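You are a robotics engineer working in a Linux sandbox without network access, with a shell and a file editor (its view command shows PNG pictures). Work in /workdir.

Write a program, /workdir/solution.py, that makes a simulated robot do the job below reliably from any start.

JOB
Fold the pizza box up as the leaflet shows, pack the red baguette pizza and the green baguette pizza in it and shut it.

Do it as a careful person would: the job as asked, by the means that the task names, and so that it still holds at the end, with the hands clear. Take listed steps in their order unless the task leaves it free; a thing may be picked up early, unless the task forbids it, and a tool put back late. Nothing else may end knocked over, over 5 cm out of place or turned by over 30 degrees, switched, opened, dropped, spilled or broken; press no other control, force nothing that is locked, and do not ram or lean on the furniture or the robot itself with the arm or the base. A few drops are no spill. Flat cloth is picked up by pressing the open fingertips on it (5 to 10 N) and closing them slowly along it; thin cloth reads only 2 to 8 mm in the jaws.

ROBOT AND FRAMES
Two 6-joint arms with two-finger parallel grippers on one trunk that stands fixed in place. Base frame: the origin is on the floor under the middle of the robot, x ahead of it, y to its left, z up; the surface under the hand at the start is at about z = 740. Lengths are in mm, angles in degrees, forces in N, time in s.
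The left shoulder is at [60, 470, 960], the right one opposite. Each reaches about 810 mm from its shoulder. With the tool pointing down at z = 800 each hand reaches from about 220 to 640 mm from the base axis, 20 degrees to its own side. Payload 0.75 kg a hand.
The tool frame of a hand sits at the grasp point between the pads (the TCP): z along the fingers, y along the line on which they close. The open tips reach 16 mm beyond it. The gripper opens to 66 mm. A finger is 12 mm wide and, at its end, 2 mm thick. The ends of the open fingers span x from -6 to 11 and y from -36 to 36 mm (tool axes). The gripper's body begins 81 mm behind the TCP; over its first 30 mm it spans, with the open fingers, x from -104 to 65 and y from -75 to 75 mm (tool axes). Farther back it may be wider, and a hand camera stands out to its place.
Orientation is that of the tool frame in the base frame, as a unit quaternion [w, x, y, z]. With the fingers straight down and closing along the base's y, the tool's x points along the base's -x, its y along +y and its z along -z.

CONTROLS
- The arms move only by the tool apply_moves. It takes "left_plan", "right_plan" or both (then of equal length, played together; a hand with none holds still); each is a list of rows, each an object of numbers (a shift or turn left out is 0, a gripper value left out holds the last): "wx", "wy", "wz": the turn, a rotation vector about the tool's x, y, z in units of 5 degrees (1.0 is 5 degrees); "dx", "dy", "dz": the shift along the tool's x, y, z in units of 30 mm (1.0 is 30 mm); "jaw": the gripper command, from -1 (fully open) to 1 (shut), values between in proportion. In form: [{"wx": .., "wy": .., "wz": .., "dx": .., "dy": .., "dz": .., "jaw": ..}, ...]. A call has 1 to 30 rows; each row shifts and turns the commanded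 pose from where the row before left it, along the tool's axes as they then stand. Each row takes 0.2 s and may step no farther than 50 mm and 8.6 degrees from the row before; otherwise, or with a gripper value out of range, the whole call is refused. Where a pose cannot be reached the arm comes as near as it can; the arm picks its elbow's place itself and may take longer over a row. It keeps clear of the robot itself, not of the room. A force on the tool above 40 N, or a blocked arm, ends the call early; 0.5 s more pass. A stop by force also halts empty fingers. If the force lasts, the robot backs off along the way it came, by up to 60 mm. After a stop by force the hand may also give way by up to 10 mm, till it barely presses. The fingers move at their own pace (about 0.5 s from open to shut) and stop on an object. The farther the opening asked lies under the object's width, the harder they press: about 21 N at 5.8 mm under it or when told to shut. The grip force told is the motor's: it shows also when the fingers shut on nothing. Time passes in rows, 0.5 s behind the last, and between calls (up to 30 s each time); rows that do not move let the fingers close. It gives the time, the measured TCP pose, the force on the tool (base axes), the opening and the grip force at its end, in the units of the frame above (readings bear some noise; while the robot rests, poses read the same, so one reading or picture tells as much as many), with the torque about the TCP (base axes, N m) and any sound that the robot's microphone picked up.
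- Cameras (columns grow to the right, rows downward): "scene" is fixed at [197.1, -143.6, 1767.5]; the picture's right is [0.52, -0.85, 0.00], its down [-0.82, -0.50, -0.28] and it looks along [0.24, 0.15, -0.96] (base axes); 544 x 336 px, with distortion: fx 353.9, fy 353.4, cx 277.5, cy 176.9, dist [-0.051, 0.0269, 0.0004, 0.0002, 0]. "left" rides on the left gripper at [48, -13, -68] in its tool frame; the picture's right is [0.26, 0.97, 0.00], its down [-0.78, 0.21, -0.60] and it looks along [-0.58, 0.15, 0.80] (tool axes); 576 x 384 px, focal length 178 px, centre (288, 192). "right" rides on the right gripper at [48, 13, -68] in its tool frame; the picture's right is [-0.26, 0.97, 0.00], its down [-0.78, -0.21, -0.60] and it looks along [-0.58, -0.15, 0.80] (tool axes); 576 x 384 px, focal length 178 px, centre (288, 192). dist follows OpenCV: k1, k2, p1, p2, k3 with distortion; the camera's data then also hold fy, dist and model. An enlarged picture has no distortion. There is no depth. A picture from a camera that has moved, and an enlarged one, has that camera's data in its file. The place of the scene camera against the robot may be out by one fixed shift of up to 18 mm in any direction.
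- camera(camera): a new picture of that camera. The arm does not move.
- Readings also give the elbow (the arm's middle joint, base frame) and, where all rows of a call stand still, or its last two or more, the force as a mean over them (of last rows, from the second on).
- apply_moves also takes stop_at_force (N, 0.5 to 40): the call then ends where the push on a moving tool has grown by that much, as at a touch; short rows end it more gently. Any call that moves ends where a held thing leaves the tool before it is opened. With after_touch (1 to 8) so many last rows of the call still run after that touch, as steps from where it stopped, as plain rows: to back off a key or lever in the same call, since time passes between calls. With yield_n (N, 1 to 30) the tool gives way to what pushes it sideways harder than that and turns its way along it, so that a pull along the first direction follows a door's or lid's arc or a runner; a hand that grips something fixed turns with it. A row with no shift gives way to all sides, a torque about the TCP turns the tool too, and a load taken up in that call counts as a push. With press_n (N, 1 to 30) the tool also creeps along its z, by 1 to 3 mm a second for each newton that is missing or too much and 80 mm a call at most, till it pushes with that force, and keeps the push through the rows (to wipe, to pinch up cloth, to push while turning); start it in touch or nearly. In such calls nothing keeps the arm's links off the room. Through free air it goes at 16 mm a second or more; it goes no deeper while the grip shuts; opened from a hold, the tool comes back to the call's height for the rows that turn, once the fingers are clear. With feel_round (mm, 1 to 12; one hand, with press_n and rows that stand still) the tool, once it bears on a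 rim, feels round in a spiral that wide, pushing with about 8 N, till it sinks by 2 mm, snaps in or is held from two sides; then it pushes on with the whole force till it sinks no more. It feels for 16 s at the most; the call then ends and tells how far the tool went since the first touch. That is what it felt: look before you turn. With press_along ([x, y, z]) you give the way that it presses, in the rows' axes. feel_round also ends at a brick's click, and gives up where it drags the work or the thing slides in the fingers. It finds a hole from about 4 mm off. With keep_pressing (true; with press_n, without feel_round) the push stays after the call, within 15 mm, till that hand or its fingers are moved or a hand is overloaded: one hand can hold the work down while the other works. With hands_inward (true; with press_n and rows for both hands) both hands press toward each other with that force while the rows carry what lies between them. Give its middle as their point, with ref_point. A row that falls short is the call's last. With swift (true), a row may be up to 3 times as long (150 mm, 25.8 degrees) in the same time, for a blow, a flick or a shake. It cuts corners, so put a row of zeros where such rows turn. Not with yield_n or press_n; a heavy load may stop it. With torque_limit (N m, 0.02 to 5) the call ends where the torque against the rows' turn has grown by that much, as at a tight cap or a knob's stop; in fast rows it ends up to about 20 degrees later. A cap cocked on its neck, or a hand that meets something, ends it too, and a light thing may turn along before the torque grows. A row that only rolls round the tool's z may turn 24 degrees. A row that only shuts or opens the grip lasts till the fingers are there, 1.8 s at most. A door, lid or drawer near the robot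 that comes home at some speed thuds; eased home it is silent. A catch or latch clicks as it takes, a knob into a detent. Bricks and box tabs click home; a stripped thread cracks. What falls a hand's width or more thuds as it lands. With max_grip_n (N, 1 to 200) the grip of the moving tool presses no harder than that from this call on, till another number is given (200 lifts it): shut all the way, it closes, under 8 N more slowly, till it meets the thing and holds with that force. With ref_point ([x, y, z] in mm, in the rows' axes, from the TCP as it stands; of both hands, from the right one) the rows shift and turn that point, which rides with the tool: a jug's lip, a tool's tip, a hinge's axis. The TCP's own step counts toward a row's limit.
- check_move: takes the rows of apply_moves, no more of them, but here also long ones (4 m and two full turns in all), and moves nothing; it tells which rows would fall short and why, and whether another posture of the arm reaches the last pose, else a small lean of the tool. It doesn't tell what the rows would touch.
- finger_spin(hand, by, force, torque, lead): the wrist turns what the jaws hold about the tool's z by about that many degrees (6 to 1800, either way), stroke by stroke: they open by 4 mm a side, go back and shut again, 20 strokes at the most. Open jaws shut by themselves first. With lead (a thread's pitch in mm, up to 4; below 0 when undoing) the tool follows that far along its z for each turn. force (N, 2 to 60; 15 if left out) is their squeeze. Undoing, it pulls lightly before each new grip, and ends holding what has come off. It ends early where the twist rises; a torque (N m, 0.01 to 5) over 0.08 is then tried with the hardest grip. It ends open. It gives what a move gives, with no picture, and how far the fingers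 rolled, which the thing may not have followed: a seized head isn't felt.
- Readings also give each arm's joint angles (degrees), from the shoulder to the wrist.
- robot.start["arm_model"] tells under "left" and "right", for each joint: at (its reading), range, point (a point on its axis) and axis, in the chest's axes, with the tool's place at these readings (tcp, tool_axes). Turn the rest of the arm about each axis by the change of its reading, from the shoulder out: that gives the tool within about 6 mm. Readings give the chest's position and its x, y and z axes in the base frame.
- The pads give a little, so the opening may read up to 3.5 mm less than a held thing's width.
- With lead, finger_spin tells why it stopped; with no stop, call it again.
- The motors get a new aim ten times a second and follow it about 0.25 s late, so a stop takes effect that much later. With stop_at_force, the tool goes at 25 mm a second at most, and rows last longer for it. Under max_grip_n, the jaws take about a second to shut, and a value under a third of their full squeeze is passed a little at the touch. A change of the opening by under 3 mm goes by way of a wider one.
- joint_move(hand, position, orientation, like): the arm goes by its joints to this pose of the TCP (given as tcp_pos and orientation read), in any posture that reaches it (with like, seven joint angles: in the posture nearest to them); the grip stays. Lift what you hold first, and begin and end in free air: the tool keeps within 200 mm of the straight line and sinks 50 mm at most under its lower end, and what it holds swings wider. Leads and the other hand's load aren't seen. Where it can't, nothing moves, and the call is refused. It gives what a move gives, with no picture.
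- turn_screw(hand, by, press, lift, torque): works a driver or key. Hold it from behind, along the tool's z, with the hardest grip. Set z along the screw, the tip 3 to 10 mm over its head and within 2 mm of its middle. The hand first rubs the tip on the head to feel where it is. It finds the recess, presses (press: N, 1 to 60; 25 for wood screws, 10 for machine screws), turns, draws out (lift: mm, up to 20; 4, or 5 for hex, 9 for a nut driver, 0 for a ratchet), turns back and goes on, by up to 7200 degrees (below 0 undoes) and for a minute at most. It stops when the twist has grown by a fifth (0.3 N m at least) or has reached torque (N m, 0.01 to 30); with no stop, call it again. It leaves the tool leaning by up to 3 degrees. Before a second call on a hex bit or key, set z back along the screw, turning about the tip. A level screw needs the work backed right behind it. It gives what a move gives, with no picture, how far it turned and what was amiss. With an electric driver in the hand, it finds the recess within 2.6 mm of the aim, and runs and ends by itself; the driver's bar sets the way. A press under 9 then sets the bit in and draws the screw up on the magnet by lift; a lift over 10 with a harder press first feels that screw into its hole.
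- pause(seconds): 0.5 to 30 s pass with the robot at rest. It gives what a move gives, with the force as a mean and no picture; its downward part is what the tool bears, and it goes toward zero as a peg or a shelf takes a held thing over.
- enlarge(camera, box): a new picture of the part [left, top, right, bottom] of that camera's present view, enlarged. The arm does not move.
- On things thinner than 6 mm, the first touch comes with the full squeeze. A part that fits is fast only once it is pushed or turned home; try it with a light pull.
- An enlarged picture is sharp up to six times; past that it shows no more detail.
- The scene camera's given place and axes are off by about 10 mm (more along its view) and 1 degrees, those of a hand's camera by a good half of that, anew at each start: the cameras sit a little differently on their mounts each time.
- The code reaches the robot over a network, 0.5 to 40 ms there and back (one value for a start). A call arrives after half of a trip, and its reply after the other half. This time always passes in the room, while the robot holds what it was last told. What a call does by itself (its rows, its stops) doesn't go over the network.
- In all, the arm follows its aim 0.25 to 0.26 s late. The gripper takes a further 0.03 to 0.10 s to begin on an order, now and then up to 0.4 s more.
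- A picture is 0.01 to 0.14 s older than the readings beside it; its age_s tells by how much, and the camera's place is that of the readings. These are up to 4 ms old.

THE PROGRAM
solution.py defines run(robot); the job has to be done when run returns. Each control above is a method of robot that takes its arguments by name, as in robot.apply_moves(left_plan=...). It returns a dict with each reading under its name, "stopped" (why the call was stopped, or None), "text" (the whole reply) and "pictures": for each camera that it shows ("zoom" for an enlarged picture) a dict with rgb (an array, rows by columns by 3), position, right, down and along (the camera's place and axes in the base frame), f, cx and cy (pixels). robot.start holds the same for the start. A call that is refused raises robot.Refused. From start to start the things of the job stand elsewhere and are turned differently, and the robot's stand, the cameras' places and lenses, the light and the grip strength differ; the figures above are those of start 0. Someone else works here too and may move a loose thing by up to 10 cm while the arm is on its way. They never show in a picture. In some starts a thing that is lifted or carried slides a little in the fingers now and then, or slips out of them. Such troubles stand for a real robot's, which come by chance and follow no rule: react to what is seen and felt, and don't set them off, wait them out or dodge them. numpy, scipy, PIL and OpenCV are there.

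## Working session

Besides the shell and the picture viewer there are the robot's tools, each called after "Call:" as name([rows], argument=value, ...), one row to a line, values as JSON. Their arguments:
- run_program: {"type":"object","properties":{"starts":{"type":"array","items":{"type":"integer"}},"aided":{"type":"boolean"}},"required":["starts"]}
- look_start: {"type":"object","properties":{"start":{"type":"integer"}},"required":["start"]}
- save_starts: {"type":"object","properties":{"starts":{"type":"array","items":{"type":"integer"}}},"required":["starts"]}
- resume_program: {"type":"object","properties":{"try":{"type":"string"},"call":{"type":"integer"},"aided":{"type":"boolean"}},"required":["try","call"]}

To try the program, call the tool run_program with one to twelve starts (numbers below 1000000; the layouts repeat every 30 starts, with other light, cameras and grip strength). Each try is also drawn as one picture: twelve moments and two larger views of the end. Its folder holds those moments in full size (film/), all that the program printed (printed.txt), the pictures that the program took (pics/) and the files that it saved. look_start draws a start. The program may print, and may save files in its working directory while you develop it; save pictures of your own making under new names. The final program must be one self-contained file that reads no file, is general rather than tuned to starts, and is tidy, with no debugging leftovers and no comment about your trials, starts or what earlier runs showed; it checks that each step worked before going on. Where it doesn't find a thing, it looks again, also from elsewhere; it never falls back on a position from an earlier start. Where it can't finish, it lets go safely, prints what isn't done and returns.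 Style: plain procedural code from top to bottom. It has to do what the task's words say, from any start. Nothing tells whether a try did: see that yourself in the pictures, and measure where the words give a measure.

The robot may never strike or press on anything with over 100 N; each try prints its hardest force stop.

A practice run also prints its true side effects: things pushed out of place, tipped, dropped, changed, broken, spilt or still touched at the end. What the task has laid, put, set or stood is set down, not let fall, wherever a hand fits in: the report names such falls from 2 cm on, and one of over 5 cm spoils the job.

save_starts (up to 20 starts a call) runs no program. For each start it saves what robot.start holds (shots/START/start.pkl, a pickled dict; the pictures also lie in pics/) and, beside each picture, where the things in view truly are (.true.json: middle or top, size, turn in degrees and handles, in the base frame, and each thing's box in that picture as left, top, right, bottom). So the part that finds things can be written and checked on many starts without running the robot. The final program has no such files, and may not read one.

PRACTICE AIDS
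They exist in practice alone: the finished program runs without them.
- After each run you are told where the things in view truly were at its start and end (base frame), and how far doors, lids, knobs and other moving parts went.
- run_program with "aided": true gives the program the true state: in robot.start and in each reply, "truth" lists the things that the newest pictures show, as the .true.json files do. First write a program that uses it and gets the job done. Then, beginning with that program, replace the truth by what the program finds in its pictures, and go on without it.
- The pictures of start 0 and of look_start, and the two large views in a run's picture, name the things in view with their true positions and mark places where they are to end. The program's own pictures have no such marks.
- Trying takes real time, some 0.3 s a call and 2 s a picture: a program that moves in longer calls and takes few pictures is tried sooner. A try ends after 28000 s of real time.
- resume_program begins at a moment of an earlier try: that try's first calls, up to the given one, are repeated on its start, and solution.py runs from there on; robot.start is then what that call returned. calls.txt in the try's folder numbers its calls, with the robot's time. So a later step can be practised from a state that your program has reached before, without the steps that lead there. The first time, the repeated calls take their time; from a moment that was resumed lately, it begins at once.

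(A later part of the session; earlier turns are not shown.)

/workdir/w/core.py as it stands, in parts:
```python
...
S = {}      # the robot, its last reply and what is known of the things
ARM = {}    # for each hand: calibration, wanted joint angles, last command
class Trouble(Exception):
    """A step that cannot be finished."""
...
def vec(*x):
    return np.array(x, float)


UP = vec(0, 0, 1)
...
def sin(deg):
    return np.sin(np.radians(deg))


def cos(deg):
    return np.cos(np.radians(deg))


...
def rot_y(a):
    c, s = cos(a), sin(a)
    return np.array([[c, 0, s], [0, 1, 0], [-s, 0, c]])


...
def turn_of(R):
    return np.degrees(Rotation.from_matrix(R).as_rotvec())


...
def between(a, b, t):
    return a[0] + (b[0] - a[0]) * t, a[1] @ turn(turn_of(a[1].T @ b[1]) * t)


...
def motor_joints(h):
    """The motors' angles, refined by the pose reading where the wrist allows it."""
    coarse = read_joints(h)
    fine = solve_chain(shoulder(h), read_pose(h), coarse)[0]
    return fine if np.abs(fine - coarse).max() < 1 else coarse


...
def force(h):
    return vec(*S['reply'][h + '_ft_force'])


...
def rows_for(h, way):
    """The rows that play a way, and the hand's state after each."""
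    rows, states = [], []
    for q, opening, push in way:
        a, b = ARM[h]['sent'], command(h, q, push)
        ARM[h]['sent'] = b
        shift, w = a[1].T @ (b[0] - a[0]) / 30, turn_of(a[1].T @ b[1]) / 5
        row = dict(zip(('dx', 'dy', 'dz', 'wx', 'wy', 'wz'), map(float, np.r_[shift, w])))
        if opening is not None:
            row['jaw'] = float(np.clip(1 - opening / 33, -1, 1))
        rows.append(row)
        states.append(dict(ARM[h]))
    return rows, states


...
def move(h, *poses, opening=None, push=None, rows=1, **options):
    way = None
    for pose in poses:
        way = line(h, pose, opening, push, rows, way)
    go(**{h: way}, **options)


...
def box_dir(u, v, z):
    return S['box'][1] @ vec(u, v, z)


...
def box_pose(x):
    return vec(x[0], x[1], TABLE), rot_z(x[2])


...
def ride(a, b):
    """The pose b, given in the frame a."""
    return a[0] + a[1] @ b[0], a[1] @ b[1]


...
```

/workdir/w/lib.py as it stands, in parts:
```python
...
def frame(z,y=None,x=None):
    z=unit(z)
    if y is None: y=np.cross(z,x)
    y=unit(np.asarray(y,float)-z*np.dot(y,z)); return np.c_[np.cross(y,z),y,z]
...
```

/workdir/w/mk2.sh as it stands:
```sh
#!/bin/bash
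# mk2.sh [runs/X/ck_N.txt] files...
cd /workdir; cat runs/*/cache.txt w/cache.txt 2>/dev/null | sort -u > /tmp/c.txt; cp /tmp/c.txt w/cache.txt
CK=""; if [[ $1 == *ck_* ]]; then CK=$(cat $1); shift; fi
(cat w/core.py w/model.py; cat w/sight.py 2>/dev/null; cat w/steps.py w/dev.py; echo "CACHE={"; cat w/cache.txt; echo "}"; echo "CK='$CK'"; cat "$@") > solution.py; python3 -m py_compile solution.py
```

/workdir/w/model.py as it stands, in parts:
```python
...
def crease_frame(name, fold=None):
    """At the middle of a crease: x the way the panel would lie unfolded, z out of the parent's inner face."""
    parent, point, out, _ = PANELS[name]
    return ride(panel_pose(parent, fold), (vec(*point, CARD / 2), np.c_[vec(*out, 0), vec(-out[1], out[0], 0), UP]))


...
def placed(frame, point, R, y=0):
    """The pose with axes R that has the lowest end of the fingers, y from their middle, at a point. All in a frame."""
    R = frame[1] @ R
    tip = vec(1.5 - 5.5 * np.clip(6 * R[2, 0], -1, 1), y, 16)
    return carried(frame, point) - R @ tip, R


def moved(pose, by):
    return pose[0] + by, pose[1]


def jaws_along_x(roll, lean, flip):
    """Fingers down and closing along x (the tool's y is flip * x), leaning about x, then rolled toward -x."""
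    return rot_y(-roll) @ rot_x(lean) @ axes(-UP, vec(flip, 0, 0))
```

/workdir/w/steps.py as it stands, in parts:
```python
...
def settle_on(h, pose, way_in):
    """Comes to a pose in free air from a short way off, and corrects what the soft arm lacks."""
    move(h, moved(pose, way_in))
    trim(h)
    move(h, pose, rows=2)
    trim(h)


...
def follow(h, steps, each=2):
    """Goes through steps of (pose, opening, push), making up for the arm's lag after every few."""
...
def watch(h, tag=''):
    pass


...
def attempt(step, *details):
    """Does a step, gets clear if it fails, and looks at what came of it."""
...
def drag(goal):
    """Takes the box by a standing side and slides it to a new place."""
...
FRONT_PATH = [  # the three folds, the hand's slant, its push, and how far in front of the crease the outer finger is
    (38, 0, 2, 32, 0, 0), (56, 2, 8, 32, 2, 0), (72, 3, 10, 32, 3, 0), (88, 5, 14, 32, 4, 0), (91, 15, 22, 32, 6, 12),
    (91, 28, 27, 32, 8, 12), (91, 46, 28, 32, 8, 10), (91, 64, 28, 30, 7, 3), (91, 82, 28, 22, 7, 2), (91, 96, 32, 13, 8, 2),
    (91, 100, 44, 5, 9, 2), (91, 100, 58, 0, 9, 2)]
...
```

```bash
cd /workdir; cat w/steps.py
```

```text
# ---------------------------------------------------------------- working with force

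def settle_on(h, pose, way_in):
    """Comes to a pose in free air from a short way off, and corrects what the soft arm lacks."""
    move(h, moved(pose, way_in))
    trim(h)
    move(h, pose, rows=2)
    trim(h)


def bear(h, *steps, **options):
    """Goes through steps of (pose, opening, push, rows), then learns how far the push was out."""
    a, way = ARM[h], None
    for pose, opening, push, rows in steps:
        way = line(h, pose, opening, push + a['extra'], rows, way)
    go(**{h: way}, **options)
    a['extra'] = np.clip(a['extra'] + 0.7 * (push + force(h)), -12, 12)


def follow(h, steps, each=2):
    """Goes through steps of (pose, opening, push), making up for the arm's lag after every few."""
    a = ARM[h]
    for i in range(0, len(steps), each):
        way = None
        for pose, opening, push in steps[i:i + each]:
            way = line(h, pose, opening, push, 2, way)
        go(**{h: way})
        a['bias'] = np.clip(a['bias'] + 0.6 * (a['q'] - a['offset'] - motor_joints(h)), -3, 3)
        watch(h)


def watch(h, tag=''):
    pass


def dwell(seconds):
    S['reply'] = S['robot'].pause(seconds=seconds)
    hear()


def relax(h):
    """Takes all push off the hand."""
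    ARM[h]['extra'] = np.zeros(3)
    shift(h, UP * 2, push=np.zeros(3), rows=2)


def withdraw():
    """Lets go, and draws the hands that are low down back along their fingers."""
    for h in HANDS:
        if wanted(h)[0][2] < TABLE + 260 and np.abs(ARM[h]['q'] - park_joints(h)).max() > 1:
            try:
                relax(h)
                move(h, wanted(h), opening=min(66, S['reply'][h + '_opening'] + 16), rows=2, max_grip_n=200)
                shift(h, UP * 10 - wanted(h)[1][:, 2] * 45)
                shift(h, UP * 30)
            except Trouble as trouble:
                print(trouble)


def attempt(step, *details):
    """Does a step, gets clear if it fails, and looks at what came of it."""
    try:
        step(*details)
    except Trouble as trouble:
        print(trouble)
        withdraw()
    look()


def holding_options(h):
    for u, v in product((-50, 0, 50), (-60, -20, 20, 60)):
        for lean, heading in [(0, 0)] + list(product((20, 35, 48), range(30, 181, 30))):
            for roll in (0, 90, 180, 270):
                R = rot_z(-SIGN[h] * heading) @ rot_y(lean) @ axes(-UP, rot_z(roll)[:, 1])
                pose = placed((box_point(u, v, CARD), np.eye(3)), np.zeros(3), R)
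                yield h, lean / 25 + np.hypot(u, v) / 100, [(moved(pose, -R[:, 2] * 45), 0), (pose, 0)], None


def hold_for(options, moving, touched=()):
    """Picks one of a hand's options and pins the box's base to the table with the other hand, out of its way."""
    holders, best = {}, None
    for merit, option, swept, q in ranked(options, moving, touched)[:24]:
        if best and best[0] >= merit:
            break
        h = other(option[0])
        if h not in holders:
            holders[h] = ranked(holding_options(h))
        for entry in holders[h]:
            if best and best[0] >= min(merit, entry[0]):
                break
            apart = gap(entry[2][-len(balls_now(h)):], swept)
            total = min(merit, entry[0], apart / 3)
            if apart > 8 and (best is None or total > best[0]):
                best = total, option, q, entry
    if best is None:
        raise Trouble(f'the hands cannot both get at the {moving[0]}')
    _, option, q, (_, (h, _, plan, _), _, hover) = best
    S['chosen'] = best[0]
    pose = plan[1][0]
    ARM[h]['tip'] = vec(1.5, 0, 16)
    travel(h, hover, 0)
    settle_on(h, moved(pose, UP * 4), -pose[1][:, 2] * 8)
    bear(h, (pose, None, -UP * 2, 2), (pose, None, -UP * 12, 2))
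    bear(h, (pose, None, -UP * 22, 2))
    bear(h, (pose, None, -UP * 22, 1))
    watch(h, 'holds')
    return option, q


def stop_holding(h):
    relax(h)
    shift(h, UP * 6 - wanted(h)[1][:, 2] * 45)


# ---------------------------------------------------------------- creasing with one hand
# One finger pins the card behind the crease. The other grips the panel's cut edge, and the hand rolls back.

LENGTH = {'side': 53.2, 'wing': 45.6, 'flap': 45.5, 'wall': 51.5}
BEHIND = 6          # how far behind the crease the card is pinned
LEVEL = -2.4        # the roll at which one fingertip is on the card and the other on the table


def straddle(frame, lean, flip, roll, opening, up=0):
    return placed(frame, vec(-BEHIND - 2.2, 0, CARD / 2 + up), jaws_along_x(roll, lean, flip), -flip * (opening / 2 + 2.2))


def pinch(frame, lean, flip, roll, out):
    return placed(frame, rot_y(-roll) @ vec(0, 0, out), jaws_along_x(roll, lean, flip))


def spring_back(angle):
    """Where a crease comes to rest after being held at an angle for some seconds."""
    return max(0.0, 0.6 * (angle - 6))


def length_of(name):
    return LENGTH[name.split()[-1]]


def spots_on(name, spots):
    """Both hands, and frames along a crease, each with the leans and flips that a hand may take there."""
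    for h, along, lean, flip in product(HANDS, spots, (0, -15, 15, -28, 28), (1, -1)):
        yield h, abs(lean) / 6 + abs(along) / 40, (ride(crease_frame(name), (vec(0, along, 0), np.eye(3))), lean, flip)


def lifting_options(name):
    for (h, cost, spot), roll in product(spots_on(name, (0, -20, 20, -40, 40)), (48, 41, 34) if S['fold'][name] >= 4 else (21,)):
        last = straddle(*spot, roll, length_of(name) + 2)
        plan = [(straddle(*spot, LEVEL, 64, 60), 64), (straddle(*spot, LEVEL, 64), 64), (last, length_of(name)),
                (moved(last, UP * 40), 64)]
        yield h, cost - roll / 4, plan, (spot, roll)


def level_out(h, spot, push):
    """Rolls the hand till the outer fingertip bears on the table too. Gives that roll."""
    out = spot[0][1][:, 0]
    for roll in LEVEL + 0.3 - 0.55 * np.arange(5):
        bear(h, (straddle(*spot, roll, S['reply'][h + '_opening']), None, push, 2))
        lever = (torque(h) @ np.cross(out, UP) - 16 * force(h) @ out) / max(force(h)[2], 5)
        watch(h, f'level {roll:.1f} {lever:.0f}')
        if lever > -15:
            break
    return roll


def lift(name):
    """Grips a panel's edge, rolls it up and holds it there, so that it springs back only part of the way."""
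    _, (h, _, _, (spot, roll)), _, hover = choose(lifting_options(name), family(name))
    rest = S['fold'][name]
    width = length_of(name) * cos(rest) + BEHIND
    pose = lambda roll, opening=None: straddle(*spot, roll, opening or S['reply'][h + '_opening'])
    squeeze, start = 19 if rest < 15 else 13, LEVEL + (0.3 if rest < 4 else 1.2)
    inward = -spot[0][1][:, 0]
    push = -UP * (0.6 * squeeze + 11 - 4 * inward @ unit(spot[0][0] - shoulder(h))) + inward * 0.3 * squeeze
    ARM[h]['tip'] = vec(1.5, -spot[2] * 27, 16)
    travel(h, hover, min(65.5, width + 6))
    settle_on(h, moved(pose(start), UP * 3), UP * 5)
    bear(h, (pose(start), None, -UP * 2, 2), (pose(start), None, -UP * 13, 2))
    watch(h, f'landed {spot[1:]} {roll}')
    if rest < 4:
        start = level_out(h, spot, push) - 0.3
    bear(h, (pose(start), None, push, 1), (pose(start, width - 2), 0, push, 8), max_grip_n=squeeze)
    watch(h, 'grip')
    for angle in np.linspace(0, roll, int(roll / 13) + 2)[1:]:
        bear(h, (pose(angle), None, push, 4))
        watch(h, angle)
        if S['reply'][h + '_opening'] < width - 20:
            break
    else:
        dwell(5)
        S['fold'][name] = spring_back(rest + roll + 3)
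    relax(h)
    shift(h, UP * 14, opening=65.5, rows=2, max_grip_n=200)
    shift(h, UP * 40)


# ---------------------------------------------------------------- holding a standing panel

def fork(spot, name, angle, depth):
    """The pose and the opening that have one finger at a leaning panel's edge and the other on its inner face."""
    opening = depth * abs(cos(angle)) / sin(angle) + 3
    point = vec(length_of(name) * cos(angle) - depth * cos(angle) / sin(angle) / 2, 0, length_of(name) * sin(angle) - depth)
    return placed(spot[0], point, jaws_along_x(0, *spot[1:])), opening


def depth_of(name):
    return min(25, length_of(name) * sin(S['fold'][name]) - 3)


def grab_plan(spot, name):
    pose = fork(spot, name, S['fold'][name], depth_of(name))[0]
    return [(moved(pose, UP * 50), 66), (pose, 66), (pinch(*spot, 0, length_of(name) - 25), 0)]


def grab(h, spot, name, hover):
    """Closes the fingers on a panel, which stands it upright. Gives the fingertips' height on it."""
    rest, depth = S['fold'][name], depth_of(name)
    pose, opening = fork(spot, name, rest, depth)
    ARM[h]['tip'] = vec(1.5, 0, 16)
    travel(h, hover, min(66, opening + 28))
    settle_on(h, pose, UP * (depth + 8))
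    way = None
    for opening in np.arange(opening - 4, 4, -6):
        angle = np.degrees(np.arctan2(depth, opening - 3))
        way = line(h, fork(spot, name, angle, depth + (angle - rest) / 25)[0], opening, None, 2, way)
    out = length_of(name) - depth - 2
    go(**{h: line(h, pinch(*spot, 0, out), 0, -UP * 3, 4, way)})
    watch(h, 'shut')
    for _ in range(2):
        if S['reply'][h + '_opening'] > 3.6:    # a grip that has stalled only goes on after it has been eased
            move(h, wanted(h), opening=S['reply'][h + '_opening'] + 1)
            move(h, wanted(h), opening=0, rows=4)
            watch(h, 'shut')
    if not 1 < S['reply'][h + '_opening'] < 7:
        raise Trouble(f'the fingers did not shut on the {name}')
    return out


def let_go(h, name, outward):
    aside = outward * max(0, length_of(name) * cos(S['fold'][name]) - 26)
    shift(h, aside, opening=66, push=np.zeros(3), rows=4)
    shift(h, UP * 55)


def bending_options(name, angle):
    for h, cost, spot in spots_on(name, (0, -20, 20, -40, 40)):
        yield h, cost, grab_plan(spot, name) + [(pinch(*spot, min(angle - 90, 48), 25), 0)], spot


def bend(name, angle):
    """Holds a panel folded over to the angle, so that it springs back only part of the way."""
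    _, (h, _, _, spot), _, hover = choose(bending_options(name, angle), family(name))
    out = grab(h, spot, name, hover)
    top = min(angle - 90, np.degrees(np.arctan2(out + 85, 76)))
    for part in (0.5, 0.9, 1):
        move(h, pinch(*spot, top * (part - 0.2), out), pinch(*spot, top * part, out), push=-UP * 5)
        trim(h) if part < 1 else dwell(9)
        watch(h, f'roll {top * part:.0f}')
    move(h, pinch(*spot, top / 2, out), pinch(*spot, 0, out))
    S['fold'][name] = max(S['fold'][name], spring_back(90 + top))
    let_go(h, name, spot[0][1][:, 0])


def drag_options(goal):
    for name in ('near side', 'far side'):
        for h, cost, spot in spots_on(name, (0, -40, 40)) if S['fold'][name] > 50 else ():
            plan = grab_plan(spot, name)
            there = ride(goal, ride(inverse(S['box']), plan[-1][0]))
            yield h, cost, plan + [(there, 0), (moved(there, UP * 55), 66)], (spot, name)


def drag(goal):
    """Takes the box by a standing side and slides it to a new place."""
    _, (h, _, _, (spot, name)), _, hover = choose(drag_options(goal), list(PANELS))
    there = ride(goal, ride(inverse(S['box']), pinch(*spot, 0, grab(h, spot, name, hover))))
    size = max(np.linalg.norm(there[0] - wanted(h)[0]) / 10, np.linalg.norm(turn_of(wanted(h)[1].T @ there[1])) / 2)
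    move(h, moved(wanted(h), UP * 3), moved(there, UP * 3), rows=2 + int(size / 2))
    trim(h)
    move(h, there, rows=2)
    S['box'] = goal
    let_go(h, name, np.zeros(3))


# ---------------------------------------------------------------- ears

EAR_PATH = [(42, -26), (42, -14), (42, -2), (40, 13), (32, 28), (18, 40), (1, 44), (-15, 42), (-26, 36), (-34, 28), (-38, 22)]


def ear_steps(name, lean, slant, flip):
    """The outer fingertip sweeps the ear round, low down, so that the side hardly gives way."""
    side = PANELS[name][0]
    out, inward = box_dir(*PANELS[name][2], 0), -box_dir(*PANELS[side][2], 0)
    tool = axes(-(UP * cos(slant) + inward * sin(slant)) * cos(lean) - out * sin(lean),
                (inward * cos(slant) - UP * sin(slant)) * flip)
    corner = box_point(PANELS[side][1][0], PANELS[name][1][1], 17), np.eye(3)
    steps = []
    for (x, n), (x0, n0) in zip(EAR_PATH, EAR_PATH[:1] + EAR_PATH):
        push = 3 * unit(out * (x - x0) + inward * (n - n0)) if n > -10 else np.zeros(3)
        steps.append((placed(corner, out * x + inward * n, tool, -flip * 31), 62, push))
    return steps


def ear_options(name):
    for h, lean, slant, flip in product(HANDS, (10, 22, 32, 42), (-14, -7, 0, 7), (1, -1)):
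        steps = ear_steps(name, lean, slant, flip)
        plan = [(moved(steps[0][0], UP * 55), 62)] + [step[:2] for step in steps[::2]]
        yield h, abs(lean - 25) / 10 + abs(slant + 11) / 4, plan + [(moved(steps[-1][0], UP * 65), 62)], steps


def fold_ear(name):
    (h, _, plan, steps), hover = hold_for(ear_options(name), [name], [PANELS[name][0]])
    ARM[h]['tip'] = vec(1.5, 0, 16)
    travel(h, hover, 62)
    settle_on(h, steps[0][0], UP * 45)
    follow(h, steps[1:])
    dwell(6)
    watch(h, 'held')
    move(h, steps[-4][0], moved(steps[-5][0], UP * 65), push=np.zeros(3), rows=3)
    S['fold'][name] = 85
    stop_holding(other(h))


# ---------------------------------------------------------------- the front wall

FRONT = ('front wall', 'wall top', 'inner wall')
FRONT_PATH = [  # the three folds, the hand's slant, its push, and how far in front of the crease the outer finger is
    (38, 0, 2, 32, 0, 0), (56, 2, 8, 32, 2, 0), (72, 3, 10, 32, 3, 0), (88, 5, 14, 32, 4, 0), (91, 15, 22, 32, 6, 12),
    (91, 28, 27, 32, 8, 12), (91, 46, 28, 32, 8, 10), (91, 64, 28, 30, 7, 3), (91, 82, 28, 22, 7, 2), (91, 96, 32, 13, 8, 2),
    (91, 100, 44, 5, 9, 2), (91, 100, 58, 0, 9, 2)]


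def raising_steps(frame, lean, flip):
    """The outer finger slides under the lifted edge, swings the front wall up and lets it sink back."""
    pose = lambda x, z: placed(frame, vec(x, 0, z), jaws_along_x(-38, lean, flip), flip * 35)
    steps = [(pose(x, -1.5), 66, -frame[1][:, 0] * push - UP * 2) for x, push in ((122, 0), (108, 0), (98, 2))]
    for a in range(8, 100, 11):
        steps.append((pose(90 * cos(a), 90 * sin(a)), 66, frame[1] @ vec(-sin(a), 0, cos(a)) * min(4.5, a / 6)))
    return steps + [(pose(r * cos(a), r * sin(a)), 66, np.zeros(3)) for a, r in ((75, 90), (58, 90), (42, 90), (33, 137))]


def wall_steps(frame, lean, flip):
    """The inner finger pushes the panels up, over and down. The outer one stays in front of the wall."""
    pose = lambda point, slant, opening: placed(frame, point, jaws_along_x(-slant, lean, flip), -flip * opening / 2)
    steps = []
    for wall, top, inner, slant, push, ahead in FRONT_PATH:
        R = rot_y(-wall - top - inner)
        point = rot_y(-wall) @ vec(53.5, 0, 0) + rot_y(-wall - top) @ vec(6.6, 0, 0) + R @ vec(41, 0, -2)
        opening = min(66, (ahead - point[0]) / cos(slant)) if ahead else 0
        steps.append((pose(point, slant, opening), opening, frame[1] @ R[:, 2] * push))
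    return steps + [(pose(vec(-8, 0, 15), 0, 9.4), 0, np.zeros(3))]


def wall_options():
    for h, along, lean, flip in product(HANDS, (0, -18, 18), (0, -15, 15, -30, 30), (1, -1)):
        frame = ride(crease_frame('front wall'), (vec(0, along, 0), np.eye(3)))
        first, second = raising_steps(frame, lean, flip), wall_steps(frame, lean, flip)
        plan = [(moved(first[0][0], box_dir(0, -25, 60)), 66)] + [step[:2] for step in first[::3] + second[::2]]
        yield h, abs(lean) / 10 + abs(along) / 15, plan, (first, second)


def fold_front():
    (h, _, _, (first, second)), hover = hold_for(wall_options(), FRONT, ['near front ear', 'far front ear'])
    ARM[h]['tip'] = vec(1.5, 0, 16)
    travel(h, hover, 66)
    settle_on(h, moved(first[0][0], UP * 3), box_dir(0, -6, 6))
    follow(h, first[:-4], each=2)
    dwell(4)
    follow(h, first[-4:], each=4)
    move(h, moved(second[0][0], box_dir(0, -35, 5)), opening=0)
    settle_on(h, second[0][0], box_dir(0, -8, -3))
    follow(h, second[1:], each=1)
    for _ in range(3):
        dwell(3)
        watch(h, 'squeezed')
        if S['reply'][h + '_opening'] < 9.5:
            break
        move(h, wanted(h), opening=S['reply'][h + '_opening'] + 1)
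        move(h, wanted(h), opening=0, rows=4)
        watch(h, 'again')
    dwell(6)
    watch(h, 'held')
    move(h, wanted(h), opening=30, rows=3)
    shift(h, UP * 70, rows=5)
    S['fold'].update(dict.fromkeys(FRONT + ('near side', 'far side'), 90))
    stop_holding(other(h))
```

```bash
cd /workdir; diff w/steps.py w/steps_Idom.py.txt; cat runs/065_start22/printed.txt; echo; cat runs/066_start22/printed.txt; tail -32 runs/063_start22/printed.txt
```

```text
149c149
<     for (h, cost, spot), roll in product(spots_on(name, (0, -20, 20, -40, 40)), (48, 41, 34) if S['fold'][name] >= 4 else (21,)):
---
>     for (h, cost, spot), roll in product(spots_on(name, (0, -20, 20, -40, 40)), (48, 41, 34)):
153c153
<         yield h, cost - roll / 4, plan, (spot, roll)
---
>         yield h, cost + (48 - roll) / 4, plan, (spot, roll)
183c183
<         start = level_out(h, spot, push) - 0.3
---
>         start, roll = level_out(h, spot, push) - 0.3, 21
329,331c329,330
<     (38, 0, 2, 32, 0, 0), (56, 2, 8, 32, 2, 0), (72, 3, 10, 32, 3, 0), (88, 5, 14, 32, 4, 0), (91, 15, 22, 32, 6, 12),
<     (91, 28, 27, 32, 8, 12), (91, 46, 28, 32, 8, 10), (91, 64, 28, 30, 7, 3), (91, 82, 28, 22, 7, 2), (91, 96, 32, 13, 8, 2),
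<     (91, 100, 44, 5, 9, 2), (91, 100, 58, 0, 9, 2)]
---
>     (46, 0, 40, 32, 0, 70), (53, 0, 50, 32, 1, 70), (64, 2, 58, 32, 2, 62), (74, 4, 66, 32, 3, 45), (84, 7, 76, 32, 3, 28),
>     (88, 9, 90, 28, 5, 15), (90, 11, 104, 22, 6, 3), (90, 12, 118, 15, 6, 2), (90, 13, 132, 8, 6, 2), (90, 20, 136, 3, 6, 2)]
336,340c335,339
<     pose = lambda x, z: placed(frame, vec(x, 0, z), jaws_along_x(-38, lean, flip), flip * 35)
<     steps = [(pose(x, -1.5), 66, -frame[1][:, 0] * push - UP * 2) for x, push in ((122, 0), (108, 0), (98, 2))]
<     for a in range(8, 100, 11):
<         steps.append((pose(90 * cos(a), 90 * sin(a)), 66, frame[1] @ vec(-sin(a), 0, cos(a)) * min(4.5, a / 6)))
<     return steps + [(pose(r * cos(a), r * sin(a)), 66, np.zeros(3)) for a, r in ((75, 90), (58, 90), (42, 90), (33, 137))]
---
>     pose = lambda x, z: placed(frame, vec(x, 0, z), jaws_along_x(-40, lean, flip), flip * 33)
>     steps = [(pose(x, 0), 66, -frame[1][:, 0] * push) for x, push in ((85, 0), (66, 1), (55, 6))]
>     for a in range(8, 95, 12):
>         steps.append((pose(47 * cos(a) + 2, 47 * sin(a)), 66, frame[1] @ vec(-sin(max(a, 45)), 0, cos(max(a, 45))) * 8))
>     return steps + [(pose(x, z), 66, np.zeros(3)) for x, z in ((25, 42), (50, 30), (75, 50), (90, 105))]
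350c349
<         opening = min(66, (ahead - point[0]) / cos(slant)) if ahead else 0
---
>         opening = 0 if wall < 50 else min(66, (ahead - point[0]) / cos(slant))
368c367
<     follow(h, first[:-4], each=2)
---
>     follow(h, first[1:-4], each=2)
371,372c370,371
<     move(h, moved(second[0][0], box_dir(0, -35, 5)), opening=0)
<     settle_on(h, second[0][0], box_dir(0, -8, -3))
---
>     move(h, moved(second[0][0], box_dir(0, -12, 25)), opening=0)
>     settle_on(h, second[0][0], box_dir(0, -8, 5))
STEP front
  l holds 51,15,4 e -1,0,1 f 1,0,24 o 0,19 T=1
  r  -20,-129,22 e 2,3,1 f -3,-10,1 o 66,1 F=3
  r  -16,-113,42 e -2,-4,-3 f 0,-4,-3 o 66,1 F=30
  r  -18,-103,57 e 0,-4,-1 f 2,-2,-5 o 66,1 F=49
  r  -21,-87,68 e 3,-3,-2 f -1,-5,-2 o 66,1 F=71
  r  -21,-71,71 e 3,-1,-2 f -2,-6,3 o 66,1 ffe=93 F=91
  r  -16,-166,120 e -2,4,7 f 2,3,-1 o 66,0 nfe=98 F=47 I=46
  r  -20,-144,77 e 2,-2,0 f 0,-1,2 o 48,0 F=54 I=49
  r  -18,-130,74 e 0,1,0 f -2,-3,1 o 66,0 F=64 I=55
  r  -18,-111,65 e 0,2,2 f 0,-2,3 o 66,0 F=70 T=5 I=69
  r  -17,-91,54 e -1,1,1 f -1,-3,2 o 66,0 F=82 T=7 I=77
  r  -17,-87,39 e -1,2,4 f -2,-2,3 o 62,1 F=85 T=9 I=96
  r  -17,-81,37 e -1,3,1 f -2,-2,5 o 46,1 ns=88 ffe=91 I=107
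  r  -17,-82,32 e -1,2,-1 f -1,-1,4 o 36,1 nfe=91 ffe=89 F=88 I=120
  r  -17,-85,29 e -1,0,-2 f -2,0,5 o 30,1 fs=87 F=90 I=132
  r  -17,-85,28 e -1,-2,-5 f -1,4,4 o 24,6 T=16
  r  -17,-87,27 e -1,-6,-11 f -2,-5,8 o 19,21 T=27 I=130
  r squeezed -16,-91,27 e -2,-2,-10 f -2,-9,10 o 11,17 T=50 I=123
  r again -19,-92,19 e 1,-1,-2 f 0,-2,8 o 8,22 T=57
  r squeezed -19,-92,18 e 1,-1,-2 f -2,-3,10 o 8,21 T=59 I=120
  r held -19,-92,18 e 1,-1,-2 f 0,-3,8 o 8,21 
LOOK  387 [397, 99, 741] 0.0 ns=85 fs=85 nfe=88 ffe=89 nbe=95 fbe=96 F=52 T=33 I=73
[ck 17 call 388] 
STEP lift I
  r landed (0, 1) 21 -22,-156,2 e 2,0,1 f -1,-2,16 o 66,0 
  r level -2.1 -28 -22,-156,2 e 2,-1,1 f 0,-6,20 o 64,0 
  r level -2.7 -31 -22,-155,2 e 2,-1,0 f -1,-6,16 o 64,0 
  r level -3.2 31 -22,-155,2 e 2,-1,0 f 2,-1,15 o 66,0 
  r grip -21,-150,2 e 1,-1,1 f -4,-11,23 o 52,16 
  r 10 -21,-148,2 e 1,-2,1 f 0,-7,20 o 52,16 T=3 I=11
  r 21 -21,-148,2 e 1,-2,1 f 1,-7,20 o 52,14 T=7 I=18
LOOK  274 [390, 112, 742] 0.0 ns=85 fs=85 nfe=97 ffe=92 nbe=96 fbe=96 I=5
[ck 14 call 275] STEP drag
LOOK  285 [399, 105, 741] 0.0 ns=85 fs=85 nfe=97 ffe=92 nbe=96 fbe=96 I=5
[ck 15 call 286] STEP front
  l holds 50,15,4 e 0,0,0 f 1,1,22 o 0,20 T=0
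  r  -14,-185,21 e -4,8,0 f -4,-9,10 o 66,0 
  r  -16,-160,34 e -2,2,2 f 1,-3,-2 o 66,1 F=8 T=6 I=11
  r  -21,-140,73 e 3,-7,-5 f 0,-2,-3 o 66,1 F=30 T=8 I=13
  r  -22,-120,95 e 4,-4,-1 f 1,0,-3 o 66,1 F=50
  r  -23,-89,114 e 5,-5,-4 f -2,-4,1 o 66,1 F=72
  r  -21,-58,112 e 3,-2,0 f -3,-4,2 o 66,1 ffe=94 F=91
  r  -15,-188,92 e -3,4,6 f 2,1,0 o 66,0 ffe=92 F=50 T=1 I=7
  r  -21,-147,87 e 3,-2,1 f 1,-1,-1 o 0,20 F=59
  r  -21,-117,103 e 3,-3,-4 f -2,-3,0 o 0,20 F=76
  r  -22,-86,100 e 4,-2,1 f -3,-4,0 o 0,20 F=91 T=5 I=10
  r  -24,-88,79 e 6,-1,3 f 0,-1,1 o 46,0 F=80 T=2 I=8
  r  -23,-80,75 e 5,-4,-5 f -5,-5,11 o 57,0 F=83
  r  -23,-68,77 e 5,-11,-22 f -12,-10,26 o 62,0 nfe=118 ffe=116 F=92
  r  -11,-89,24 e -7,15,19 f -6,-8,11 o 59,0 ns=76 fs=78 nfe=98 ffe=93 F=48 T=13 I=20
  r  -9,-86,25 e -9,11,8 f -5,-5,8 o 53,0 F=60 T=9 I=16
  r  -9,-85,23 e -9,8,2 f -4,-6,10 o 44,1 F=68 T=6
  r  -9,-89,21 e -9,8,-1 f -5,-5,11 o 35,1 F=74 I=12
  r  -8,-92,21 e -10,7,-5 f -3,-5,12 o 26,1 F=78 T=4 I=10
  r  -8,-95,21 e -10,2,-5 f 5,-3,9 o 2,26 F=90 T=-7 I=-1
  r squeezed -8,-95,21 e -10,2,-5 f 4,-4,9 o 2,26 
  r held -8,-95,22 e -10,2,-5 f 4,-4,6 o 2,27 
EXC Refused('row 1 steps farther than a row can; nothing moved') [('look', 1208), ('truth_look', 1196), ('park', 733), ('travel', 726), ('go', 222), ('g', 1150), ('call', 67), ('_answer', 53)]
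[401, 142, 743] -2.0 t1 ns=76 fs=78 nfe=98 ffe=92 nbe=96 fbe=96 F=65 I=6
  r level -2.1 -34 5,-156,3 e 1,-1,1 f 2,-4,18 o 65,0 
  r level -2.7 -32 5,-156,3 e 0,-1,1 f 2,-5,18 o 65,0 
  r level -3.2 22 4,-155,3 e 1,-1,1 f 1,-3,16 o 66,0 
  r grip 5,-152,3 e 0,0,1 f -7,-14,26 o 52,15 
  r 10 5,-148,3 e 0,-1,2 f 0,-6,19 o 51,15 T=3 I=11
  r 21 5,-149,3 e 0,0,2 f 0,-7,20 o 49,14 T=7 I=18
LOOK  274 [389, 113, 742] 0.0 ns=85 fs=85 nfe=97 ffe=92 nbe=96 fbe=96 I=6
  r landed (15, 1) 34 -15,-152,3 e 1,-3,2 f 2,1,11 o 63,1 T=0
  r grip -15,-151,2 e 1,0,2 f 0,-7,20 o 58,14 
  r 11 -15,-151,3 e 0,-1,2 f 1,-5,20 o 55,14 T=6 I=15
  r 23 -15,-151,3 e 0,1,3 f -2,-8,21 o 54,13 I=25
  r 34 -15,-151,3 e 0,1,3 f -2,-9,21 o 53,16 nfe=103 I=37
LOOK  290 [387, 123, 741] 1.0 ns=84 fs=85 nfe=98 ffe=92 nbe=96 fbe=96 I=18
  r landed (28, -1) 34 3,-153,5 e 2,-2,0 f 0,-3,16 o 60,0 T=0
  r grip 3,-151,5 e 1,1,0 f -2,-6,18 o 53,12 
  r 11 3,-153,5 e 1,3,0 f -1,-4,16 o 46,12 I=32
  r 23 3,-152,4 e 1,6,0 f -3,-7,19 o 46,12 T=3 I=42
  r 34 3,-150,4 e 1,5,-1 f 2,-5,16 o 45,12 ns=89 nfe=94 T=5 I=51
LOOK  304 [381, 127, 741] 2.0 ns=85 fs=85 nfe=98 ffe=91 nbe=95 fbe=96 I=27
  r landed (28, -1) 34 5,-152,5 e 0,-1,0 f -1,-4,16 o 58,0 T=0
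  r grip 5,-150,6 e 0,1,0 f -2,-8,19 o 45,12 I=29
  r 11 5,-151,5 e 0,5,0 f -2,-5,19 o 42,12 I=42
  r 23 5,-150,4 e 0,5,0 f 0,-4,15 o 42,11 I=51
  r 34 4,-149,3 e 0,5,0 f 1,-4,16 o 40,12 ns=88 nfe=94 T=4 I=61
LOOK  318 [375, 135, 742] 2.0 ns=85 fs=85 nfe=96 ffe=91 nbe=95 fbe=96 I=36
[ck 14 call 319] STEP bend I
  r shut 3,-157,27 e -3,1,0 f -2,-5,5 o 3,9 T=9 I=79
  r roll 0 3,-157,27 e -3,1,0 f -1,-4,7 o 2,8 
  r roll 0 3,-157,26 e -3,1,0 f 0,-4,8 o 2,8 
  r roll 0 3,-156,26 e -3,0,1 f 5,0,8 o 2,8 T=5 I=85
LOOK  334 [376, 142, 741] 1.0 ns=85 fs=85 nfe=95 ffe=91 nbe=95 fbe=96 I=49
[ck 15 call 335] 
```

```bash
cd /workdir; python3 - <<'E'
import re
s=open('w/steps.py').read()
a=s.index("FRONT_PATH = ["); b=s.index("def wall_options")
s=s[:a]+'''FRONT_PATH = [  # the three folds, the hand's slant, its push, and how far in front of the crease the outer finger is
    (44, 0, 20, 32, 0, 140), (54, 0, 32, 32, 1, 140), (65, 2, 42, 32, 2, 140), (75, 4, 52, 32, 3, 45), (85, 7, 60, 32, 4, 28),
    (89, 14, 70, 28, 6, 15), (90, 26, 76, 24, 7, 4), (90, 40, 78, 20, 7, 2), (90, 54, 80, 14, 7, 2), (90, 68, 82, 7, 7, 2),
    (90, 78, 84, 2, 7, 2)]


def raising_steps(frame, lean, flip):
    """The outer finger slides under the lifted edge, swings the front wall up and lets it sink back."""
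    pose = lambda x, z: placed(frame, vec(x, 0, z), jaws_along_x(-40, lean, flip), flip * 33)
    steps = [(pose(x, 0), 66, -frame[1][:, 0] * push) for x, push in ((100, 0), (82, 1), (66, 2), (55, 6))]
    for a in range(8, 95, 12):
        steps.append((pose(47 * cos(a) + 2, 47 * sin(a)), 66, frame[1] @ vec(-sin(max(a, 45)), 0, cos(max(a, 45))) * 8))
    return steps + [(pose(x, z), 66, np.zeros(3)) for x, z in ((25, 42), (50, 30), (80, 55), (125, 80))]


def wall_steps(frame, lean, flip):
    """The inner finger pushes the panels up, over and down. The outer one stays in front of the wall."""
    pose = lambda point, slant, opening: placed(frame, point, jaws_along_x(-slant, lean, flip), -flip * opening / 2)
    steps = []
    for wall, top, inner, slant, push, ahead in FRONT_PATH:
        R = rot_y(-wall - top - inner)
        point = rot_y(-wall) @ vec(53.5, 0, 0) + rot_y(-wall - top) @ vec(6.6, 0, 0) + R @ vec(39, 0, -2)
        opening = 66 if ahead > 66 else min(66, (ahead - point[0]) / cos(slant))
        steps.append((pose(point, slant, opening), opening, frame[1] @ R[:, 2] * push))
    return steps + [(pose(vec(-8, 0, 15), 0, 9.4), 0, np.zeros(3))]


'''+s[b:]
s=s.replace("""    follow(h, first[:-4], each=2)""","""    follow(h, first[1:-4], each=2)""")
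s=s.replace("""    move(h, moved(second[0][0], box_dir(0, -35, 5)), opening=0)
    settle_on(h, second[0][0], box_dir(0, -8, -3))
""","""    move(h, moved(second[0][0], box_dir(0, -25, 25)))
    settle_on(h, second[0][0], box_dir(0, -10, 0))
""")
s=s.replace("""def follow(h, steps, each=2):
    \"\"\"Goes through steps of (pose, opening, push), making up for the arm's lag after every few.\"\"\"""","""def follow(h, steps, each=2, most=22):
    \"\"\"Goes through steps of (pose, opening, push), making up for the arm's lag after every few.\"\"\"""")
s=s.replace("""motor_joints(h)), -3, 3)
        watch(h)
""","""motor_joints(h)), -3, 3)
        watch(h)
        if np.linalg.norm(force(h) + push) > most:
            raise Trouble(f'the {h} hand is caught')
""")
open('w/steps.py','w').write(s)
c=open('w/core.py').read()
c=c.replace("""        ARM[h]['sent'] = b
        shift, w""","""        size = max(np.linalg.norm(b[0] - a[0]) / 48, np.linalg.norm(turn_of(a[1].T @ b[1])) / 8.3)
        b = ARM[h]['sent'] = between(a, b, 1 / size) if size > 1 else b
        shift, w""")
open('w/core.py','w').write(c)
E
cat > w/e25.py <<'E'
def lifts(n,goal=28):
    for k in range(5):
        if S['fold'][n]<goal: attempt(lift,n)
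STEPS=[('',None,0)]*14+[('lift I',lambda:lifts('inner wall',24),0),('drag',lambda:drag(box_pose((395,105,0))),0),('front',fold_front,1)]
E
w/mk2.sh runs/066_start22/ck_275.txt w/e25.py
```

```text
(no output)
```

Call:
resume_program(try="066_start22", call=275, aided=true)

```text
start 22: the program ran to its end; ended at 674 s after 84 calls; force stops 0; side effects: none; picture: runs/067_start22/film.png
truly, at the start (base frame, mm): pizza box middle [382.0, 96.0, 741.0], turned 2.0 degrees; red baguette pizza middle [612.0, -184.0, 761.0], turned -52.0 degrees; pizza box inside top [382.0, 98.0, 743.0], turned 2.0 degrees; green baguette pizza middle [573.0, -129.0, 761.0], turned -57.0 degrees; pizza box left back ear middle [260.0, 215.0, 741.0], turned to 0.0 degrees (shut 90.0, open 0.0); pizza box left side middle [264.0, 92.0, 741.0], turned to -0.0 degrees (shut 90.0, open 0.0); pizza box back wall middle [378.0, 219.0, 741.0], turned to -0.0 degrees (shut 90.0, open 0.0); pizza box left lid wing middle [267.0, 337.0, 741.0], turned to 0.0 degrees (shut 90.0, open 0.0); pizza box lid middle [375.0, 337.0, 741.0], turned to 0.0 degrees (shut 90.0, open 0.0); pizza box right back ear middle [496.0, 222.0, 741.0], turned to 0.0 degrees (shut 90.0, open 0.0); pizza box right side middle [500.0, 99.0, 741.0], turned to 0.0 degrees (shut 90.0, open 0.0); pizza box left front ear middle [267.0, -30.0, 741.0], turned to -0.0 degrees (shut 90.0, open 0.0); pizza box front wall middle [385.0, -27.0, 741.0], turned to -0.0 degrees (shut 90.0, open 0.0); pizza box wall top middle [386.0, -57.0, 741.0], turned to -0.0 degrees (shut 90.0, open 0.0); pizza box right lid wing middle [483.0, 344.0, 741.0], turned to 0.0 degrees (shut 90.0, open 0.0); pizza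 box inner wall middle [387.0, -87.0, 741.0], turned to -0.0 degrees (shut 90.0, open 0.0)
truly, at the end (base frame, mm): pizza box middle [398.0, 108.0, 741.0], turned 0.0 degrees; red baguette pizza middle [612.0, -184.0, 761.0], turned -52.0 degrees; pizza box inside top [398.0, 110.0, 743.0], turned 0.0 degrees; green baguette pizza middle [573.0, -129.0, 761.0], turned -57.0 degrees; red napkin middle [386.0, -402.0, 757.0], its own corners [[403.0, -472.0, 741.0], [484.0, -377.0, 764.0], [423.0, -279.0, 741.0], [307.0, -412.0, 741.0]], 34% lying open; pizza box lid flap middle [399.0, 463.0, 741.0], turned to 0.0 degrees (shut 90.0, open 0.0); pizza box left lid wing middle [291.0, 353.0, 742.0], turned to 0.1 degrees (shut 90.0, open 0.0); pizza box lid middle [399.0, 350.0, 742.0], turned to -0.0 degrees (shut 90.0, open 0.0); pizza box right lid wing middle [506.0, 353.0, 742.0], turned to 0.5 degrees (shut 90.0, open 0.0); pizza box left back ear middle [333.0, 199.0, 771.0], turned to 95.4 degrees (shut 90.0, open 0.0); pizza box back wall middle [398.0, 232.0, 742.0], turned to 0.0 degrees (shut 90.0, open 0.0); brown pot lid middle [441.0, 652.0, 747.0], turned 90.0 degrees; pizza box right back ear middle [463.0, 198.0, 770.0], turned to 96.0 degrees (shut 90.0, open 0.0); yellow dish cloth middle [614.0, -403.0, 754.0], its own corners [[714.0, -404.0, 751.0], [663.0, -365.0, 741.0], [511.0, -377.0, 741.0], [633.0, -517.0, 742.0]], 37% lying open; blue pot lid middle [536.0, 652.0, 747.0], turned 90.0 degrees; pizza box left side middle [304.0, 109.0, 768.0], turned to 84.8 degrees (shut 90.0, open 0.0)
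truly, parts that move: pizza box left back ear turns from 90 (shut) to 0 (open) degrees: 0 at the start, 0 to 96.2 on the way, 95.4 at the end; pizza box left side turns from 90 (shut) to 0 (open) degrees: -0 at the start, -0 to 90 on the way, 84.8 at the end; pizza box back wall turns from 90 (shut) to 0 (open) degrees: -0 at the start, -0.3 to 0.1 on the way, 0 at the end; pizza box left lid wing turns from 90 (shut) to 0 (open) degrees: 0 at the start, 0 to 0.1 on the way, 0.1 at the end; pizza box lid turns from 90 (shut) to 0 (open) degrees: 0 at the start, -0.1 to 0.2 on the way, -0 at the end; pizza box right back ear turns from 90 (shut) to 0 (open) degrees: 0 at the start, 0 to 96.8 on the way, 96 at the end; pizza box right side turns from 90 (shut) to 0 (open) degrees: 0 at the start, 0 to 87.8 on the way, 85.4 at the end; pizza box left front ear turns from 90 (shut) to 0 (open) degrees: -0 at the start, -0 to 101 on the way, 88.6 at the end
STEP lift I
   STOP 547.9 stopped in row 2 (right hand): the held thing left the tool; the commanded pose is now the
LOOK  292 [388, 120, 741] 1.0 ns=85 fs=85 nfe=98 ffe=92 nbe=96 fbe=96 I=18
LOOK  306 [381, 123, 742] 2.0 ns=85 fs=85 nfe=98 ffe=92 nbe=95 fbe=96 I=27
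[ck 15 call 307] STEP drag
LOOK  317 [398, 108, 742] 0.0 ns=85 fs=85 nfe=98 ffe=92 nbe=95 fbe=96 I=27
[ck 16 call 318] STEP front
  l holds 51,14,4 e -1,1,1 f -1,1,21 o 0,19 T=0
  r  -20,-136,23 e 2,-1,-1 f -1,-3,0 o 65,0 F=4 T=3 I=33
  r  -18,-119,29 e 0,0,0 f -1,-6,-3 o 66,2 F=16 I=28
  r  -18,-108,49 e 0,-5,-1 f 2,-2,-5 o 66,2 F=39
  r  -19,-99,61 e 1,-1,1 f 2,-2,-5 o 66,2 F=56
  r  -21,-78,72 e 3,-3,-3 f -2,-4,0 o 66,2 F=83 T=1
  r  -20,-71,69 e 2,0,0 f -2,-8,2 o 66,1 ffe=98 F=91
  r  -15,-200,96 e -3,4,7 f 2,2,-1 o 65,0 ffe=92 F=50
  r  -19,-163,73 e 1,-1,-2 f -1,-3,0 o 65,0 F=56
  r  -20,-137,76 e 2,-2,0 f -1,-2,0 o 65,0 F=72
  r  -19,-114,73 e 1,0,0 f 0,-2,2 o 65,0 F=83 T=4 I=35
  r  -18,-95,63 e 0,0,1 f -2,-2,4 o 65,0 F=91 T=9 I=47
  r  -18,-88,50 e 0,3,4 f -3,-3,5 o 61,0 ffe=97 T=14 I=70
  r  -17,-83,39 e -1,5,5 f -4,-3,4 o 50,1 T=12 I=98
  r  -15,-82,34 e -3,4,1 f -2,-2,4 o 45,0 nfe=92 ffe=90 F=88 I=109
  r  -14,-82,29 e -4,2,-1 f -2,-1,4 o 38,1 nfe=90 T=11 I=122
  r  -14,-83,29 e -3,0,-6 f -3,-1,5 o 30,1 F=90 I=128
  r  -14,-85,27 e -4,-2,-8 f -1,0,7 o 25,12 T=20
  r  -14,-87,26 e -4,-6,-10 f -1,-3,8 o 20,19 ns=87 fs=87 T=31 I=126
  r squeezed -14,-92,24 e -4,-1,-8 f -1,-8,8 o 9,20 T=55 I=122
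  r held -14,-92,24 e -4,-1,-7 f -1,-6,11 o 8,18 T=59 I=120
LOOK  358 [398, 108, 741] 0.0 ns=85 fs=85 nfe=89 ffe=89 nbe=95 fbe=96 F=52 T=32 I=72
[ck 17 call 359]
```

```bash
cd /workdir
python3 - <<'E'
s=open('w/steps.py').read()
a=s.index("FRONT_PATH = ["); b=s.index("def wall_steps")
s=s[:a]+'''FRONT_PATH = [  # the three folds, the hand's slant, its push, and how far in front of the crease the outer finger is
    (42, 4, 0, 32, 0, 140), (56, 6, 2, 32, 1, 140), (70, 8, 4, 32, 2, 140), (83, 12, 6, 32, 3, 140), (91, 22, 8, 32, 5, 140),
    (91, 38, 10, 32, 6, 30), (91, 56, 10, 32, 7, 15), (91, 74, 11, 30, 7, 8), (91, 92, 14, 25, 7, 3), (91, 97, 28, 18, 8, 2),
    (91, 97, 44, 10, 8, 2), (91, 97, 58, 3, 8, 2)]


def raising_steps(frame, lean, flip):
    """The outer finger slides under the lifted edge, swings the front wall up and lets it sink back."""
    pose = lambda x, z: placed(frame, vec(x, 0, z), jaws_along_x(-38, lean, flip), flip * 35)
    steps = [(pose(x, -1.5), 66, -frame[1][:, 0] * push - UP * 2) for x, push in ((122, 0), (108, 0), (98, 2))]
    for a in range(8, 100, 11):
        steps.append((pose(90 * cos(a), 90 * sin(a)), 66, frame[1] @ vec(-sin(a), 0, cos(a)) * min(4.5, a / 6)))
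    return steps + [(pose(r * cos(a), r * sin(a)), 66, np.zeros(3)) for a, r in ((75, 90), (58, 90), (42, 90), (28, 150))]


'''+s[b:]
s=s.replace("follow(h, first[1:-4], each=2)","follow(h, first[:-4], each=2)")
s=s.replace("box_dir(0, -25, 25)))","box_dir(0, -20, 25)))")
s=s.replace("'wall': 51.5}","'top': 54.5}")
s=s.replace("""        yield h, abs(lean) / 6 + abs(along) / 40, (ride(crease_frame(name), (vec(0, along, 0), np.eye(3))), lean, flip)""",
"""        spot = vec(3, along * 0.6, 0) if name == 'wall top' else vec(0, along, 0)
        yield h, abs(lean) / 6 + abs(along) / 40, (ride(crease_frame(name), (spot, np.eye(3))), lean, flip)""")
open('w/steps.py','w').write(s)
E
cat > w/e25.py <<'E'
def lifts(n,goal=28):
    for k in range(5):
        if S['fold'][n]<goal: attempt(lift,n)
STEPS=[('',None,0)]*13+[('lift T',lambda:lifts('wall top',4),1),('drag',lambda:drag(box_pose((395,105,0))),0),('front',fold_front,1)]
E
w/mk2.sh runs/063_start22/ck_256.txt w/e25.py
```

```text
(no output)
```

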